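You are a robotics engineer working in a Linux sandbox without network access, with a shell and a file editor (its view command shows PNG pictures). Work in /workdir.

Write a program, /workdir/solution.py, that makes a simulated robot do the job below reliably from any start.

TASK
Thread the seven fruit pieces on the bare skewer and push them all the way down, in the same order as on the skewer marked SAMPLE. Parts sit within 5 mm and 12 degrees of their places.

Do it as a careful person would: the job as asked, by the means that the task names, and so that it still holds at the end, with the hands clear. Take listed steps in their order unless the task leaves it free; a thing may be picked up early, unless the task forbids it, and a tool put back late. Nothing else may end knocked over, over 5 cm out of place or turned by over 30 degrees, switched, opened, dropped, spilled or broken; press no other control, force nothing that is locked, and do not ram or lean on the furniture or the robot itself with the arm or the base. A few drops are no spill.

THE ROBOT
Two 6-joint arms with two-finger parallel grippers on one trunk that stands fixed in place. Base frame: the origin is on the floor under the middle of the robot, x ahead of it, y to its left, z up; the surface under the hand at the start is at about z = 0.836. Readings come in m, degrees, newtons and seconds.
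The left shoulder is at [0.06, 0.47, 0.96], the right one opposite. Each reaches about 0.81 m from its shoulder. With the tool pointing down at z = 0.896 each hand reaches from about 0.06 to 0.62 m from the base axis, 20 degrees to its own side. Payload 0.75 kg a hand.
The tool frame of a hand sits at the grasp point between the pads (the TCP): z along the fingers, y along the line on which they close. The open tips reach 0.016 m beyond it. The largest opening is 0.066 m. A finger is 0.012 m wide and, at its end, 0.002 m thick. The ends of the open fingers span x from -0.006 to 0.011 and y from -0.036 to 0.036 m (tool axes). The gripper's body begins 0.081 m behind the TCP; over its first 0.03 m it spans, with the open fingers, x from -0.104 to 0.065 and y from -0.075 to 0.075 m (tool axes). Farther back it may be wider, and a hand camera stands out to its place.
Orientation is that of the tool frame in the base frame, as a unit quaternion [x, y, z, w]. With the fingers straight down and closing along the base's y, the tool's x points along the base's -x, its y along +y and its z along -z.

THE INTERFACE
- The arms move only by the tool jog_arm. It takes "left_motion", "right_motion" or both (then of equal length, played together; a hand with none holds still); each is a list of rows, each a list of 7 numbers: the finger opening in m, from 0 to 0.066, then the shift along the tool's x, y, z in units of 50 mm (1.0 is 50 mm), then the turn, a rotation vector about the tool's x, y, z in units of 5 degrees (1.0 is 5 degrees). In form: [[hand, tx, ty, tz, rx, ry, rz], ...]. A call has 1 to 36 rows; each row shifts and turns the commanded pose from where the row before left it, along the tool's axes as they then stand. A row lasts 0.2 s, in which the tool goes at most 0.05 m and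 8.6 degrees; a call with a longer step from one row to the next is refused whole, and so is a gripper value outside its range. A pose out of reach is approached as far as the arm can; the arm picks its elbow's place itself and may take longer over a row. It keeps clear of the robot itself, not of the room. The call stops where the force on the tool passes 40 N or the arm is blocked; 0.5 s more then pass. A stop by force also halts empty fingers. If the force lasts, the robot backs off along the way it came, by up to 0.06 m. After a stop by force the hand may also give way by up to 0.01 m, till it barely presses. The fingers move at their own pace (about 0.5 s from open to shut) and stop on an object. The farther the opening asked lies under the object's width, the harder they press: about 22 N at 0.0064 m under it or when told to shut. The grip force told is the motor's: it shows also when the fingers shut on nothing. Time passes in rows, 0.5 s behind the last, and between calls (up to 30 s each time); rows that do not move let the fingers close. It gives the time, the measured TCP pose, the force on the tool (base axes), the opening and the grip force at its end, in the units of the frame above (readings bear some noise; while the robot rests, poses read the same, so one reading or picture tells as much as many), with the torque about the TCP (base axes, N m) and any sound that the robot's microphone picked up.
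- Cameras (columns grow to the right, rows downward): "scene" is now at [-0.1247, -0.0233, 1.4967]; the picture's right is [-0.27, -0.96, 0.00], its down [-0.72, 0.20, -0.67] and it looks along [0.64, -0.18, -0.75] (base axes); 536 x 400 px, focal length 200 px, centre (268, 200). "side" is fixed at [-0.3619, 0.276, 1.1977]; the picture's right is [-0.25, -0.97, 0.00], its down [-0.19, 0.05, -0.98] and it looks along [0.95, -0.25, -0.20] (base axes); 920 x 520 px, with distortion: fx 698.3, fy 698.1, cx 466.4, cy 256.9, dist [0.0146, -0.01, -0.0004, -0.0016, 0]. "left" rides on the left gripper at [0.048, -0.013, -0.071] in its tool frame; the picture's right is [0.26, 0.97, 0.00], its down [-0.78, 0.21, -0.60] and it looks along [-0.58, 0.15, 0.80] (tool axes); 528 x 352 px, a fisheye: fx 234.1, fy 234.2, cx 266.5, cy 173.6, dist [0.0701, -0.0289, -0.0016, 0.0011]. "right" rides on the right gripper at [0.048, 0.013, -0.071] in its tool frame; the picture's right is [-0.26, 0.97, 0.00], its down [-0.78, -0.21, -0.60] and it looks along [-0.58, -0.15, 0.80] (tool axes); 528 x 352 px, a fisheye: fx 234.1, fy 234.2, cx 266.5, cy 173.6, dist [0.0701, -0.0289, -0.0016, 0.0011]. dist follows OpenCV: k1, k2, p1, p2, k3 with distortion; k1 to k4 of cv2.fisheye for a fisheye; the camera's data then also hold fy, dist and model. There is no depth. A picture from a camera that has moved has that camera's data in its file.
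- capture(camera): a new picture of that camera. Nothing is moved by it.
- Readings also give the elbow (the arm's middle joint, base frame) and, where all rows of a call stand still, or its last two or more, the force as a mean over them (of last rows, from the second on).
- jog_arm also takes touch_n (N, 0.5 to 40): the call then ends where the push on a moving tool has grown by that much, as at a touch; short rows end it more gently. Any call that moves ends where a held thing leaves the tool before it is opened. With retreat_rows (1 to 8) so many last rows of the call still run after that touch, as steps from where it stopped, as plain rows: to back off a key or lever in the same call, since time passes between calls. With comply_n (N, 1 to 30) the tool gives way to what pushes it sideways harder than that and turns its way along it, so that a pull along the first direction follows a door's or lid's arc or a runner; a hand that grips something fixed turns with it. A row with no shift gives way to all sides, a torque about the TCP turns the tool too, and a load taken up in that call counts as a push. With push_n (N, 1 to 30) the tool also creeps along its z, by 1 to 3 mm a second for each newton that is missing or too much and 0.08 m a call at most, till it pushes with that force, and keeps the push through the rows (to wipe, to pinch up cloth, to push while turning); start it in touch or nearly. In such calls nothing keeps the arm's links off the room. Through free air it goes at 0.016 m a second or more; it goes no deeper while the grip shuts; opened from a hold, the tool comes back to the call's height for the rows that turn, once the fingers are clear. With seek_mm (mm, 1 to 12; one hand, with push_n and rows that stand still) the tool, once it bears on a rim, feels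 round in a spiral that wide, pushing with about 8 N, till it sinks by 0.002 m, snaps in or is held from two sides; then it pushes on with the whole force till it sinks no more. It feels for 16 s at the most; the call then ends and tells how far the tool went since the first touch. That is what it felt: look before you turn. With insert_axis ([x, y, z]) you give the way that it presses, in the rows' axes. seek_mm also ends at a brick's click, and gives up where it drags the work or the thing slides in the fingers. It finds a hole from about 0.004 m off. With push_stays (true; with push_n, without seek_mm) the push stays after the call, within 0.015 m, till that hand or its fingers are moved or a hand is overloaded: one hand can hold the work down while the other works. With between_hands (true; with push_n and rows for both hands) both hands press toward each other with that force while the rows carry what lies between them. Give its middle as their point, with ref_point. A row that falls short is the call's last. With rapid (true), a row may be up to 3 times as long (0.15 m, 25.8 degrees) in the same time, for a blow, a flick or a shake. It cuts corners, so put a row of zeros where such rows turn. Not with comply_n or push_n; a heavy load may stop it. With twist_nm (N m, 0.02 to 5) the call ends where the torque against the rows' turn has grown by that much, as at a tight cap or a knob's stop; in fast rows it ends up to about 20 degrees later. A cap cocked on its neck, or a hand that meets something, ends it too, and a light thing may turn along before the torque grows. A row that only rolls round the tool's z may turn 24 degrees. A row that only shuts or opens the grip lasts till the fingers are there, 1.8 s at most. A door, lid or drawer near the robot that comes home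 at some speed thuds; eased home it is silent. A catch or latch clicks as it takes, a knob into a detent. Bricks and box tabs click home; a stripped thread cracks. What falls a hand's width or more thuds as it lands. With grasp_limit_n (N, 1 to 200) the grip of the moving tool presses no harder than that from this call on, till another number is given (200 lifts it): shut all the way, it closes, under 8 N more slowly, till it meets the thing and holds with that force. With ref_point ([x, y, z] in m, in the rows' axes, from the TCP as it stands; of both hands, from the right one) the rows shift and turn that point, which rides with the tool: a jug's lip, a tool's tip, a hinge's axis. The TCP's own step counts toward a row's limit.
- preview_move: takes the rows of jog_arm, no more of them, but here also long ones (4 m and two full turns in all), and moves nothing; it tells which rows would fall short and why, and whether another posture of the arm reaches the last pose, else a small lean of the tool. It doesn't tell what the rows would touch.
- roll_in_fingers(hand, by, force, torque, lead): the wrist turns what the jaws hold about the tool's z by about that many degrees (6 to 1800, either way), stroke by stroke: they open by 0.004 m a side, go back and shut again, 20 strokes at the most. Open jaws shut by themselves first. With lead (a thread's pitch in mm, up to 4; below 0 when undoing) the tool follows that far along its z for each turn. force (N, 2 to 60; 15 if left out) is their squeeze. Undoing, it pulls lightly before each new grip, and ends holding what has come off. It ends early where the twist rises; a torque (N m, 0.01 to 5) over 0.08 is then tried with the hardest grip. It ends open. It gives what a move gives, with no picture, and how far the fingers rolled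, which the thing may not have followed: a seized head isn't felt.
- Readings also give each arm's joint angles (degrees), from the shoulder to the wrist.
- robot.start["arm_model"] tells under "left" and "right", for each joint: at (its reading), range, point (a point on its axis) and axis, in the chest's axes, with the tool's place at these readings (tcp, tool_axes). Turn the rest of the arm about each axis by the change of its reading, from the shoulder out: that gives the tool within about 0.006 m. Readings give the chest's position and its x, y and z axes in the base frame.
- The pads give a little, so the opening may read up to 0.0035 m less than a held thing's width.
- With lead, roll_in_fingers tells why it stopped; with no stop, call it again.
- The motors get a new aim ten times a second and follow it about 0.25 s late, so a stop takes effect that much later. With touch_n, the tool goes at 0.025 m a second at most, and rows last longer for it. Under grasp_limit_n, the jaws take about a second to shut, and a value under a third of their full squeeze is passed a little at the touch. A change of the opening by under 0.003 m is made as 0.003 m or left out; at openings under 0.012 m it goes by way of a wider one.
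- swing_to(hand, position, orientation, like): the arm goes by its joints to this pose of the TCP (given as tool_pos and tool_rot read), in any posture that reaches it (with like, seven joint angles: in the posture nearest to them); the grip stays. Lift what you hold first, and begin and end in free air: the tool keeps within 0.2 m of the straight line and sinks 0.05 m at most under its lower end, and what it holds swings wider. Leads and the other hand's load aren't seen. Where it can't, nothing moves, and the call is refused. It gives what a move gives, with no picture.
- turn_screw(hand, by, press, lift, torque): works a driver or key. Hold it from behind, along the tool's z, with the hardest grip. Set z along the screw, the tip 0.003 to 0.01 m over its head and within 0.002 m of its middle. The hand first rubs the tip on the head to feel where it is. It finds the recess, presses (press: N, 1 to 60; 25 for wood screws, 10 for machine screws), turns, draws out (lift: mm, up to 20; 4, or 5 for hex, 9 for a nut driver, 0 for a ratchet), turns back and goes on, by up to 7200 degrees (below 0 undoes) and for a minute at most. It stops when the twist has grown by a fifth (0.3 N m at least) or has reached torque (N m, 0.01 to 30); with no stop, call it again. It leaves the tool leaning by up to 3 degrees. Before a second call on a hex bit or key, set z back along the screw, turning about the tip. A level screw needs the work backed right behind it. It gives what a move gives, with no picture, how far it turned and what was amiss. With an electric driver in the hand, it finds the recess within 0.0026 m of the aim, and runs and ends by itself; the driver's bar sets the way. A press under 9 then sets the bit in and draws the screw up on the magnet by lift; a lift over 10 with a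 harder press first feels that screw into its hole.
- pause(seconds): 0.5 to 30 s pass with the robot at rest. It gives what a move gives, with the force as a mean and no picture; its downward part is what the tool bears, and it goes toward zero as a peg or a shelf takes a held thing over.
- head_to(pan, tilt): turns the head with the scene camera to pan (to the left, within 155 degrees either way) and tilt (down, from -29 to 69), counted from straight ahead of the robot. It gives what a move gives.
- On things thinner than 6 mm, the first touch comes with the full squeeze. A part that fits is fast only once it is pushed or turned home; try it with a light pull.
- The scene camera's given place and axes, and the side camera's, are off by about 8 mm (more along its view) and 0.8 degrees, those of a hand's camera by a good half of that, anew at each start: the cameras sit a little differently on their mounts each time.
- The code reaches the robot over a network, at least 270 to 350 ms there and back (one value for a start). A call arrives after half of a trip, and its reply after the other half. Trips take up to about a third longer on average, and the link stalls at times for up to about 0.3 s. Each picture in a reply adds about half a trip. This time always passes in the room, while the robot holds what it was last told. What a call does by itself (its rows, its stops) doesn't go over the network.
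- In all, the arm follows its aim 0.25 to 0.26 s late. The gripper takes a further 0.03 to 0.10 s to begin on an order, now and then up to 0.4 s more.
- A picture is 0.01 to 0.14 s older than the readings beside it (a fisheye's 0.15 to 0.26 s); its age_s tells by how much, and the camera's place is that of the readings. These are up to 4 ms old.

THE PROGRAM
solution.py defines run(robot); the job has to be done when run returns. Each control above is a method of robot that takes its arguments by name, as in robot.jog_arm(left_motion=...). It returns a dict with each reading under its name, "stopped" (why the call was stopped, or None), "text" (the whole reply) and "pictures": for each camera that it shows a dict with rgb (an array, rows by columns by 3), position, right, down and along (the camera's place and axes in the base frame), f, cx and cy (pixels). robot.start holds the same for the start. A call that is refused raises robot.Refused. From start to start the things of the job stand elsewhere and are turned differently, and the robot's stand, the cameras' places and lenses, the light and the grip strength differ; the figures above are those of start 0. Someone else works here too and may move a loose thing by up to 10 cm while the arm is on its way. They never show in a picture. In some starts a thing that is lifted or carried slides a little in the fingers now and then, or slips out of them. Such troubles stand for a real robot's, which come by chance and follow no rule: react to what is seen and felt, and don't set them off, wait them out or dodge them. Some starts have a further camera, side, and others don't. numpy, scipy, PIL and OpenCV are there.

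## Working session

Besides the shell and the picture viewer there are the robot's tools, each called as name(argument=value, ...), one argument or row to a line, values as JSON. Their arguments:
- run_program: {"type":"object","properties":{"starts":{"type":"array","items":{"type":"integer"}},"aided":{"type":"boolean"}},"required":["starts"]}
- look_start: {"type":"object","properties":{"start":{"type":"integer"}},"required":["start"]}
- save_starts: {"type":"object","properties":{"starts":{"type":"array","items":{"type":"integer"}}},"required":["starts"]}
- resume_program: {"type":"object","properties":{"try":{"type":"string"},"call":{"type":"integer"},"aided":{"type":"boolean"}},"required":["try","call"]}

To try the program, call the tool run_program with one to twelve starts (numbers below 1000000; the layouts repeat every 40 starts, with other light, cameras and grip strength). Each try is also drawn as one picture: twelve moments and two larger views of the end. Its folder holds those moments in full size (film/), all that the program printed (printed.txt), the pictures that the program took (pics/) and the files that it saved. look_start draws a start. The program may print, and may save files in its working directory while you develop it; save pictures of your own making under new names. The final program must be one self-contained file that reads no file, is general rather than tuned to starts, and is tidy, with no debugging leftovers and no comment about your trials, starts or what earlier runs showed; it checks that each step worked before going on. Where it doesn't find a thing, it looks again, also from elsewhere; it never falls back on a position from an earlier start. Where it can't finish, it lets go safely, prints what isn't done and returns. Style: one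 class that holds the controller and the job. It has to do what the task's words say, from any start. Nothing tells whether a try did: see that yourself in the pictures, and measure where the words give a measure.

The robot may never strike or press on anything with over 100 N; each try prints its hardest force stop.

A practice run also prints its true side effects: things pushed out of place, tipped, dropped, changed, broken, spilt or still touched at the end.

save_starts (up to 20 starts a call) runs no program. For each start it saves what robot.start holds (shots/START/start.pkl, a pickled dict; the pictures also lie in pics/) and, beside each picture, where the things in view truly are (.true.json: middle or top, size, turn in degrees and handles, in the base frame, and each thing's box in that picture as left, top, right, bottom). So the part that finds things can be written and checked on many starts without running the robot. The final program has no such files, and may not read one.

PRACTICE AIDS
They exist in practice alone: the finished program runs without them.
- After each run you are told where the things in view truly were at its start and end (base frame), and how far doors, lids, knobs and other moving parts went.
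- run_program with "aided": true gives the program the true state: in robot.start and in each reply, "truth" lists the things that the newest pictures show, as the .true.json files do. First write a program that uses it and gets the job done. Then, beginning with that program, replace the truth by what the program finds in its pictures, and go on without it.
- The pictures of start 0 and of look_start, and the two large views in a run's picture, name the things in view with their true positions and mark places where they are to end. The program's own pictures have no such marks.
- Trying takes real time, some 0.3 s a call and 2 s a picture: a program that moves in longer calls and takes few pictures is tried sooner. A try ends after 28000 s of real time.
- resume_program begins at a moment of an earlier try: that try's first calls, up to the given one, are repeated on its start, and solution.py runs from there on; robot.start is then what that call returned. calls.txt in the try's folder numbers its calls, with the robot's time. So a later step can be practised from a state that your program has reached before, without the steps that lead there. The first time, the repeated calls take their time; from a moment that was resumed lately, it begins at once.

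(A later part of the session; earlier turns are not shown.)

```bash
cd /workdir/dev; wc -l p?_*.py; cat p0_head.py p1_motion.py
```

```text
    98 p0_head.py
   341 p1_motion.py
   298 p1_old.py
    96 p2_old.py
   135 p2_vision.py
   306 p3_pieces.py
   211 p4_survey.py
   461 p5_job.py
     4 p6_run.py
  1950 total
"""Threads seven fruit pieces on the bare skewer, in the order of the sample.

The right hand threads. The left hand passes on pieces that the right one cannot take as they lie,
and its camera watches the skewer's tip from the side. The arms' readings are only good to a
centimetre, so whatever has to be exact is measured in the pictures, relative to the fingers.
"""
from types import SimpleNamespace as Record

import cv2
import numpy as np
from scipy.ndimage import gaussian_filter
from scipy.sparse.csgraph import dijkstra
from scipy.spatial.distance import cdist
from scipy.spatial.transform import Rotation

UP = np.array([0.0, 0.0, 1.0])
HANDS = ("left", "right")
OTHER = {"left": "right", "right": "left"}
COUNT = 7
MOST_STEPS = 160

# Heights and sizes, in metres.
BOARD_Z = 0.848
BOARD_SIZE = np.array([0.19, 0.20])
LYING_Z = 0.854
DOME_Z = 0.870
DOME_TOP_Z = 0.905
DOME_PROFILE = np.array([[61, 842], [59, 868], [56, 880], [48, 890], [41, 898], [24, 905]]) / 1000
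TIP_Z = 1.070
THICKNESS = 0.019
WIDE_OPEN = 0.066

# From the board's middle to the other kitchen things, behind it and to its left.
FREE_DEPTH = 0.16
FREE_WIDTH = 0.31

# Joints, from the waist to the wrist's roll. They are soft: each gives way to its load, and
# friction holds it short of its aim.
JOINTS = [0, 1, 3, 4, 5, 6]
MIRROR = {"left": np.array([-1, 1, 1, -1, 1, -1]), "right": np.ones(6)}
LINK_WEIGHTS = np.array([2.3, 0.6, 0.5])
SOFTNESS = np.radians([0.0, 1.0, 2.0, 3.5, 3.5, 0.0])
PLAY = np.radians([0.25, 0.1, 0.15, 0.15, 0.15, 0.2])
PLAY_PER_SAG = 0.52
READING_ERRORS = np.radians([1.2, 1.2, 1.2, 3.0, 2.0, 3.0])

# The hand as balls (x, y, z, radius) in tool axes; a finger's y counts from its pad.
FINGER_BALLS = np.array([[0.002, 0.001, 0.011, 0.006], [0.002, 0.005, -0.003, 0.008],
                         [0.002, 0.010, -0.022, 0.013], [0.002, 0.020, -0.052, 0.022]])
BODY_BALLS = np.array([[0.0, -0.052, -0.100, 0.028], [0.0, 0.052, -0.100, 0.028],
                       [0.0, 0.0, -0.110, 0.040], [0.046, 0.0, -0.084, 0.024],
                       [-0.070, 0.0, -0.110, 0.036], [0.0, 0.0, -0.160, 0.045],
                       [0.0, 0.0, -0.205, 0.045]])
PARKING = {"left": np.array([0.24, 0.34, 1.10]), "right": np.array([0.25, -0.40, 1.13])}

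# Where a piece's middle belongs in the fingers, and the corner of the fingertips that pushes.
HOLD_POINT = np.array([0.003, 0.0, 0.0125])
PUSH_POINT = np.array([0.0079, 0.0, 0.0150])
THREADING_LEANS = np.radians(np.arange(16, 63, 2))
PUSH_LEANS = np.radians([62, 66, 58, 70])
PUSH_OPENING = 0.0135
SQUEEZE = 10

# Views of the table. First from above the skewers: x, y, heading and lean. Then aimed at places
# round the board's middle: x, y, heading off the arm's own line, lean and distance.
HIGH_VIEWS = [(0.30, -0.28, 0.0, 0.07), (0.37, -0.22, 0.0, 0.26), (0.35, -0.09, 0.44, 0.28), (0.29, -0.08, 0.0, 0.1)]
TABLE_VIEWS = {"right": [(-0.07, -0.10, 0.0, 0.35, 0.27), (0.06, -0.10, -0.44, 0.58, 0.25),
                         (-0.02, 0.0, 0.44, 0.7, 0.27), (-0.07, -0.14, -0.6, 0.73, 0.22)],
               "left": [(-0.07, 0.08, 0.0, 0.21, 0.27), (0.06, 0.08, 0.44, 0.44, 0.25),
                        (0.07, -0.04, -0.26, 0.66, 0.24), (-0.07, -0.06, 0.44, 0.38, 0.27),
                        (-0.02, 0.06, -0.6, 0.6, 0.25), (0.0, -0.14, 0.0, 0.52, 0.27)]}

# Where the cameras are meant to sit on the hands, in tool axes.
EYE = {"left": np.array([0.048, -0.0128, -0.071]), "right": np.array([0.048, 0.0128, -0.071])}
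EYE_ANGLES = {"left": [-104.82, 36.66, 180], "right": [-75.18, 36.66, 180]}

# A finger's outline as its own camera sees it, in tool axes with y counted from the pad.
FINGER_EDGE = np.array([[13.0, 13.8, -11.5], [7.9, 0.3, 16.3], [-2.2, 0.0, 15.7], [-22.4, 5.5, -41.0]]) / 1000
FINGER_BACK = np.array([[-32, 9, -60], [-10, 60, -70], [20, 50, -48], [19, 30, -30]]) / 1000

# The fruit: outline round the hole, and colour as (red - green, yellow - blue) of the logarithms.
HALF_HEIGHT = 0.0092
SQUARE = 0.013 * np.array([[1, 1], [-1, 1], [-1, -1], [1, -1]])
WEDGE = np.array([[16.2, 0], [12.4, 16.1], [-14.9, 7.7], [-14.9, -7.7], [12.4, -16.1]]) / 1000
ROUND = 0.015 * np.array([[np.cos(a), np.sin(a)] for a in np.arange(16) * np.pi / 8])
FRUITS = {"watermelon": Record(outline=SQUARE, colour=np.array([0.95, 0.55]), width=0.026, grips=4),
          "honeydew": Record(outline=SQUARE, colour=np.array([-0.2, 0.6]), width=0.026, grips=4),
          "pineapple": Record(outline=WEDGE, colour=np.array([0.2, 1.1]), width=0.031, grips=2),
          "banana": Record(outline=ROUND, colour=np.array([0.06, 0.35]), width=0.030, grips=72)}
WOOD = np.array([0.2, 0.55])

# How far sightings are trusted: the quality that chance gives, and their errors in radians and metres.
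LEAST_QUALITY = {"dome": 0.25, "banana": 0.25, "watermelon": 0.65, "honeydew": 0.65, "pineapple": 0.65}
NEAR_QUALITY = {"banana": 0.38, "watermelon": 0.6, "honeydew": 0.6, "pineapple": 0.6}
BOARD_QUALITY = 0.3
SHAFT_QUALITY = 0.08
SIGHTING_ERROR = 0.007
HEIGHT_ERROR = 0.004


class FruitSkewering:
    """The controller and the job."""

    class Setback(Exception):
        """A step did not work out; the job looks again and goes on from what it finds."""

    def __init__(self, robot):
        self.robot = robot
        self.state = robot.start
        self.arm = {hand: self.describe_arm(hand) for hand in HANDS}
        self.skewer = self.sample = self.board = self.order = None
        self.pieces, self.decoys, self.sightings, self.unsearched = [], [], [], []
        self.margin = 0.03
        self.far_x = 0.75
        self.threaded = 0
        self.unpushed = None
        self.shaken = False
        self.random = np.random.default_rng(0)

    # ------------------------------------------------------------------ kinematics

    @staticmethod
    def spin(axis, angle):
        """Rotation matrices about a coordinate axis (0, 1 or 2), for any array of angles."""
        angle = np.asarray(angle, float)
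        i, j = (axis + 1) % 3, (axis + 2) % 3
        turn = np.zeros(angle.shape + (3, 3))
        turn[..., axis, axis] = 1
        turn[..., i, i] = turn[..., j, j] = np.cos(angle)
        turn[..., j, i] = np.sin(angle)
        turn[..., i, j] = -np.sin(angle)
        return turn

    @staticmethod
    def unit(v):
        return v / (np.linalg.norm(v, axis=-1, keepdims=True) + 1e-12)

    def tool_axes(self, heading, lean):
        """The tool pointing down, leant by `lean` toward the compass direction `heading`."""
        return self.spin(2, heading) @ self.spin(1, np.pi - lean)

    def describe_arm(self, hand):
        """An arm's measures, and what is learnt about it and its camera during the job."""
        model = self.state["arm_model"][hand]
        points = np.array(model["point"])[JOINTS]
        upper = points[2] - points[1]
        return Record(shoulder=points[1] + self.state["chest position"],
                      upper=np.linalg.norm(upper),
                      crook=np.arctan2(np.hypot(*upper[:2]), upper[2]) - np.radians(model["at"][1]),
                      fore=np.linalg.norm(points[4] - points[2]),
                      hand=np.linalg.norm(model["tcp"] - points[4]),
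                      limits=np.radians(np.array(model["range"])[JOINTS]),
                      offset=np.zeros(6), way=np.ones(6), aim=None, goal=None, claims=[],
                      in_step=False, grip=WIDE_OPEN, holds=None, tint=np.zeros(3), eye=EYE[hand],
                      eye_axes=Rotation.from_euler("ZXZ", EYE_ANGLES[hand], degrees=True).as_matrix())

    def links(self, hand, q):
        """Elbow, wrist, TCP and tool axes for any array of joint angles."""
        arm, q = self.arm[hand], np.asarray(q)
        waist = self.spin(2, q[..., 0])
        elbow = arm.shoulder + arm.upper * (waist @ self.spin(1, q[..., 1] + arm.crook))[..., 2]
        fore = waist @ self.spin(1, q[..., 1] + q[..., 2])
        wrist = elbow + arm.fore * fore[..., 2]
        axes = fore @ self.spin(2, q[..., 3]) @ self.spin(1, q[..., 4]) @ self.spin(2, q[..., 5])
        return elbow, wrist, wrist + arm.hand * axes[..., 2], axes

    def solve(self, hand, tcp, axes):
        """Elbow-up joint angles for any array of poses; one out of reach is approached as far as can be."""
        arm = self.arm[hand]
        reach = np.asarray(tcp) - arm.hand * axes[..., 2] - arm.shoulder
        span = np.clip(np.linalg.norm(reach, axis=-1), 0.1, 0.998 * (arm.upper + arm.fore))
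        bend = np.arccos((span ** 2 - arm.upper ** 2 - arm.fore ** 2) / (2 * arm.upper * arm.fore))
        raised = np.arctan2(arm.fore * np.sin(bend), arm.upper + arm.fore * np.cos(bend))
        upper = np.arctan2(np.hypot(reach[..., 0], reach[..., 1]), reach[..., 2]) - raised
        waist = np.arctan2(reach[..., 1], reach[..., 0])
        rest = np.swapaxes(self.spin(2, waist) @ self.spin(1, upper + bend), -1, -2) @ axes
        roll = np.arctan2(rest[..., 1, 2], rest[..., 0, 2])
        rest = self.spin(2, -roll) @ rest
        q = np.stack([waist, upper - arm.crook, bend + arm.crook, roll,
                      np.arctan2(rest[..., 0, 2], rest[..., 2, 2]),
                      np.arctan2(rest[..., 1, 0], rest[..., 1, 1])], -1)
        return np.clip(q, *arm.limits.T)

    def joints(self, hand):
        """The joint readings, sharpened by the finer reading of the tool's place, and corrected."""
        q = np.radians(np.array(self.state[hand + "_joint angles"])[JOINTS]) * MIRROR[hand]
        tcp = self.links(hand, q + 1e-4 * np.vstack([np.zeros(6), np.eye(6)]))[2]
        slope = (tcp[1:] - tcp[0]).T / 1e-4
        return q + np.linalg.pinv(slope) @ (self.state[hand + "_tool_pos"] - tcp[0]) + self.arm[hand].offset

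    def pose(self, hand):
        return self.links(hand, self.joints(hand))[2:]

    def handy(self, hand, q):
        """Whether joint angles keep off their limits, the stretched elbow and the stretched wrist."""
        arm = self.arm[hand]
        inside = ((q > arm.limits[:, 0] + 0.09) & (q < arm.limits[:, 1] - 0.09)).all(-1)
        bend = q[..., 2] - arm.crook
        return inside & (bend > 0.27) & (bend < 2.6) & (q[..., 4] > 0.22) & (np.abs(q[..., 3]) < 2.3)

    def heading_to(self, hand, point):
        away = point - self.arm[hand].shoulder
        return np.arctan2(away[..., 1], away[..., 0])

    # ------------------------------------------------------------------ keeping clear

    def balls(self, hand, q, opening):
        """Centres and radii of balls that cover the arm; the first nine are the fingers and their load."""
        elbow, wrist, tcp, axes = self.links(hand, q)
        finger = FINGER_BALLS + [0, opening / 2, 0, 0]
        held = self.arm[hand].holds
        load = np.r_[held.centre, 0.018] if held else finger[0]
        local = np.vstack([finger, finger * [1, -1, 1, 1], load, BODY_BALLS])
        centres = [tcp[..., None, :] + local[:, :3] @ np.swapaxes(axes, -1, -2)]
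        for end, shares in ((wrist, [0, 0.2, 0.4, 0.6, 0.8]), (self.arm[hand].shoulder, [0.25, 0.5])):
            centres.append(elbow[..., None, :] + np.array(shares)[:, None] * (end - elbow)[..., None, :])
        return np.concatenate(centres, -2), np.r_[local[:, 3], [0.045] * 7]

    def posts(self, skip=()):
        """What stands on the table, as round-topped posts: x, y, height of the top's centre, radius."""
        posts = [[*piece.centre, 0.019] for piece in self.pieces if not any(piece is s for s in skip)]
        for dome in (self.skewer, self.sample):
            if dome is not None:
                posts.append([*dome.centre[:2], 0.848, 0.065])
                if not any(dome is s for s in skip):
                    posts.append([*dome.centre[:2], TIP_Z, 0.008])
                    posts.append([*dome.centre[:2], dome.filled_to - 0.012, 0.024])
        return np.array(posts).reshape(-1, 4)

    def clearance(self, hand, q, opening=None, skip=(), alone=False, leeway=0.0):
        """The smallest gap between the arm and all else, for any array of joint angles."""
        if opening is None:
            opening = self.state[hand + "_grip_width"]
        centres, radii = self.balls(hand, q, opening)
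        x, z = centres[..., 0], centres[..., 2]
        fingers = np.arange(len(radii)) < 9
        gaps = [z - radii - BOARD_Z + np.where(fingers, leeway, 0.005),
                np.maximum(self.far_x - x, z - 1.0) - radii + fingers * leeway,
                np.maximum(self.far_x + 0.1 - x, z - 1.3) - radii]
        for *top, radius in self.posts(skip):
            away = centres - top
            away[..., 2] = np.maximum(away[..., 2], 0)
            gaps.append(np.linalg.norm(away, axis=-1) - radius - radii - self.margin)
        other = OTHER[hand]
        for angles in [] if alone else [self.joints(other), *self.arm[other].claims]:
            others, other_radii = self.balls(other, angles, self.state[other + "_grip_width"])
            apart = np.linalg.norm(centres[..., None, :] - others, axis=-1) - other_radii
            gaps.append(apart.min(-1) - radii - 0.01 - self.margin)
        return np.min(gaps, axis=(0, -1))

    def unease(self, hand, tcp, axes, rises, opening, skip=()):
        """How awkward it is to go through poses at these rises; infinite where it cannot be done."""
        q = self.solve(hand, tcp + np.multiply.outer(rises, UP + 0 * tcp), axes)
        hard = self.clearance(hand, q, opening, [*skip, *self.pieces], True, 0.03).min(0)
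        soft = self.clearance(hand, q, opening, skip, True, 0.03).min(0)
        stretched = np.maximum(0.45 + self.arm[hand].crook - q[..., 2], 0)
        cost = ((0.6 * np.square(q[..., 3]) + 10 * stretched).max(0) + np.square(np.minimum(hard - 0.025, 0) / 0.012)
                + np.square(np.minimum(soft - 0.005, 0) / 0.005))
        return np.where((hard > 0.004) & self.handy(hand, q).all(0), cost, np.inf)

    def route(self, hand, goal):
        """Corners of a short way to the joint angles `goal` that keeps well clear, except at its ends."""
        ends = np.array([self.arm[hand].goal, goal])
        tcp, axes = self.links(hand, ends)[2:]
        end_gaps = self.clearance(hand, ends)

        def clear(q):
            away = np.linalg.norm(self.links(hand, q)[2][:, None] - tcp, axis=-1)
            return self.clearance(hand, q) > np.minimum((end_gaps - 0.003 + 0.2 * away).min(1), wanted)

        for wanted, count in ((0.03, 0), (0.03, 40), (0.018, 90), (0.008, 160)):
            changes = self.random.normal(0, 1, (count, 5)) * self.random.uniform(0, 1, (count, 1))
            changes[:, 2] = np.abs(changes[:, 2])
            straight_up = np.outer([0.03, 0.07, 0.15, 0.25], np.eye(5)[2])
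            changes = np.vstack([changes * [0.1, 0.1, 0.22, 0.6, 0.4], straight_up])
            stops = self.solve(hand, tcp[:, None] + changes[:, :3],
                               self.spin(2, changes[:, 3]) @ axes[:, None] @ self.spin(1, changes[:, 4])).reshape(-1, 6)
            stops = stops[self.handy(hand, stops)]
            stops = np.vstack([ends, stops[clear(stops)]])
            places = self.links(hand, stops)[2]
            lengths = np.maximum(cdist(places, places), 0.25 * cdist(stops, stops)) + 0.01
            passed = set()
            for _ in range(60 + 3 * count):
                total, before = dijkstra(lengths, indices=1, return_predecessors=True)
                if total[0] > 3:
                    break
                way = [0]
                while way[-1] != 1:
                    way.append(before[way[-1]])
                for leg in zip(way, way[1:]):
                    if leg not in passed and not clear(self.resample(hand, stops[list(leg)], 0.012)).all():
                        lengths[leg] = lengths[leg[::-1]] = 9
                        break
                    passed.add(leg)
                else:
                    return stops[way]
        raise self.Setback(f"no clear way for the {hand} arm")

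    def lengths(self, hand, corners):
        """The running length of a way; turns count like shifts of the same duration."""
        shifts = np.linalg.norm(np.diff(self.links(hand, corners)[2], axis=0), axis=-1)
        turns = np.linalg.norm(np.diff(corners, axis=0), axis=-1)
        return np.r_[0, np.cumsum(np.maximum(shifts, 0.25 * turns) + 1e-9)]

    def resample(self, hand, corners, step, eased=False):
        """Joint angles along a way, about `step` apart."""
        along = self.lengths(hand, corners)
        shares = np.linspace(0, 1, int(np.ceil(along[-1] / step)) + 1 + 2 * eased)[1:]
        if eased:
            shares = shares - 0.6 * np.sin(2 * np.pi * shares) / (2 * np.pi)
        return np.stack([np.interp(shares * along[-1], along, angles) for angles in corners.T], -1)

    # ------------------------------------------------------------------ moving

    def slack(self, hand, q, way):
        """What has to be asked beyond the angles `q`: against weight, friction and false readings."""
        near = q[..., None, :] + 1e-4 * np.vstack([np.zeros(6), np.eye(6)])
        energy = np.stack(self.links(hand, near)[:3], -1)[..., 2, :] @ LINK_WEIGHTS
        sag = SOFTNESS * (energy[..., 1:] - energy[..., :1]) / 1e-4
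        return sag + way * (PLAY + PLAY_PER_SAG * np.abs(sag)) - self.arm[hand].offset

    def guess_aim(self, hand):
        """Rows count from the commanded pose, which is not told; this is the best guess at it."""
        arm = self.arm[hand]
        arm.goal = self.joints(hand)
        arm.aim = self.links(hand, arm.goal + self.slack(hand, arm.goal, np.zeros(6)))[2:]
        arm.in_step = False

    def get_in_step(self, hand):
        """Makes the commanded pose known again. The hand has to be in free air."""
        arm = self.arm[hand]
        like = np.zeros(7)
        like[JOINTS] = np.degrees((arm.goal - arm.offset) * MIRROR[hand])
        try:
            self.state = self.robot.swing_to(hand=hand, position=arm.aim[0].tolist(), like=like.tolist(),
                                             orientation=Rotation.from_matrix(arm.aim[1]).as_quat().tolist())
            arm.in_step = not self.state["stopped"]
        except self.robot.Refused:
            arm.in_step = False

    def follow(self, hand, path, opening=None, urge=1, **options):
        """Moves through the joint angles `path`, one row each; `urge` scales what is added against friction."""
        arm = self.arm[hand]
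        arm.grip = arm.grip if opening is None else float(np.clip(opening, 0, WIDE_OPEN))
        ways, farthest = [], arm.goal
        for q in path:
            arm.way = np.where((q - farthest) * arm.way < -0.001, -arm.way, arm.way)
            farthest = np.where((q - farthest) * arm.way > 0, q, farthest)
            ways.append(arm.way)
        rows = []
        for tcp, axes in zip(*self.links(hand, path + self.slack(hand, path, urge * np.array(ways)))[2:]):
            shift = arm.aim[1].T @ (tcp - arm.aim[0]) / 0.05
            turn = Rotation.from_matrix(arm.aim[1].T @ axes).as_rotvec()
            parts = int(max(np.linalg.norm(shift) / 0.98, np.linalg.norm(turn) / np.radians(8.4))) + 1
            for part in range(parts):
                along = Rotation.from_rotvec(-turn * part / parts).apply(shift / parts)
                rows.append([arm.grip, *along.tolist(), *(np.degrees(turn) / parts / 5).tolist()])
            arm.aim = tcp, axes
        arm.goal = path[-1]
        for first in range(0, len(rows), 36):
            self.state = self.robot.jog_arm(**{hand + "_motion": rows[first:first + 36]}, **options)
            if self.state["stopped"]:
                for either in HANDS:
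                    self.guess_aim(either)
                raise self.Setback(self.state["stopped"])
        if np.linalg.norm(self.pose(hand)[0] - self.links(hand, arm.goal)[2]) > 0.03:
            self.guess_aim(hand)
            raise self.Setback(f"the {hand} arm fell short")

    def goal_pose(self, hand):
        return self.links(hand, self.arm[hand].goal)[2:]

    def travel(self, hand, tcp, axes, opening=None):
        """Goes to a pose by a clear way."""
        arm = self.arm[hand]
        goal = self.solve(hand, tcp, axes)
        if np.abs(goal - arm.goal).max() > 1e-3 or opening not in (None, arm.grip):
            step = 0.018 if arm.holds else 0.03
            self.follow(hand, self.resample(hand, self.route(hand, goal), step, eased=True), opening)
        if not arm.in_step and self.clearance(hand, goal) > 0.025 and tcp[2] > 0.95:
            self.get_in_step(hand)

    def glide(self, hand, shift, step=0.008, opening=None, **options):
        """Shifts the tool along a straight line."""
        tcp, axes = self.goal_pose(hand)
        shares = np.linspace(0, 1, int(np.ceil(np.linalg.norm(shift) / step)) + 1)[1:, None]
        path = self.solve(hand, tcp + shares * shift, axes[None])
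        self.follow(hand, path, opening, **options)

    def land(self, hand, tcp, axes):
        """Goes to a pose nearby from above, so that no joint has to reverse on the way further down."""
        goal, above = self.solve(hand, tcp + np.outer([0, 0.012], UP), axes[None])
        way = np.where(np.abs(goal - above) > 0.0012, np.sign(goal - above), [1, -1, 1, 1, -1, 1])
        run_up = way * np.maximum(np.abs(above - goal), 0.012)
        there = self.resample(hand, np.array([self.arm[hand].goal, goal - run_up]), 0.015)
        self.follow(hand, np.vstack([there, goal - np.outer([1, 1, 0.5, 0], run_up)]))

    def settle(self, hand, tcp, axes):
        """Lands at a pose nearby, and once more if the readings show a miss that is not due to an obstacle."""
        self.land(hand, tcp, axes)
        miss = tcp - self.pose(hand)[0]
        if np.linalg.norm(miss) > 0.002 and miss[2] > -0.008:
            self.correct(hand, miss)

    def correct(self, hand, shift):
        tcp, axes = self.goal_pose(hand)
        self.land(hand, tcp + shift, axes)

    def set_fingers(self, hand, opening):
        """Opens the fingers or shuts them gently; gives the opening that they reach."""
        still = np.tile(self.arm[hand].goal, (6 if opening == 0 else 3, 1))
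        self.follow(hand, still, opening, urge=0, grasp_limit_n=SQUEEZE)
        return self.state[hand + "_grip_width"]

    def vantage(self, hand, target, heading, lean, distance, ahead=0.2, alone=False):
        """The clear pose nearest to the one asked for from which the camera has the target in view."""
        changes = self.random.normal(0, 1, (4000, 3)) * np.linspace(0, 1.6, 4000)[:, None]
        heading = heading + self.heading_to(hand, target)
        axes = self.tool_axes(heading + 0.5 * changes[:, 0], lean + 0.25 * changes[:, 1])
        sight = np.outer(distance * np.exp(0.2 * changes[:, 2]), [-np.sin(ahead), 0, np.cos(ahead)])
        tcp = target - np.einsum("pij,pj->pi", axes, self.arm[hand].eye + sight)
        q = self.solve(hand, tcp, axes)
        clear = (self.clearance(hand, q, WIDE_OPEN, alone=alone) > 0.025) & (tcp[:, 2] > 0.91) & self.handy(hand, q)
        cost = np.where(clear, np.square(changes).sum(1) + np.square(np.maximum(np.abs(q[:, 3]) - 1, 0)), np.inf)
        return Record(tcp=tcp[cost.argmin()], axes=axes[cost.argmin()], cost=cost.min())

    def park(self, hand):
        place = PARKING[hand]
        self.travel(hand, place, self.tool_axes(self.heading_to(hand, place), 0.3))

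    def rise_from_start(self):
        """Tips both arms back at the shoulder, which lifts the fingers over the skewers."""
        for hand in HANDS:
            self.guess_aim(hand)
        for hand in HANDS:
            path = self.arm[hand].goal - np.outer(np.linspace(0.01, 0.3, 30), np.eye(6)[1])
            high = self.links(hand, path)[2][:, 2] > 1.125
            self.follow(hand, path[np.linspace(0, max(high.argmax(), 3), 4).astype(int)], WIDE_OPEN)
            self.get_in_step(hand)
```

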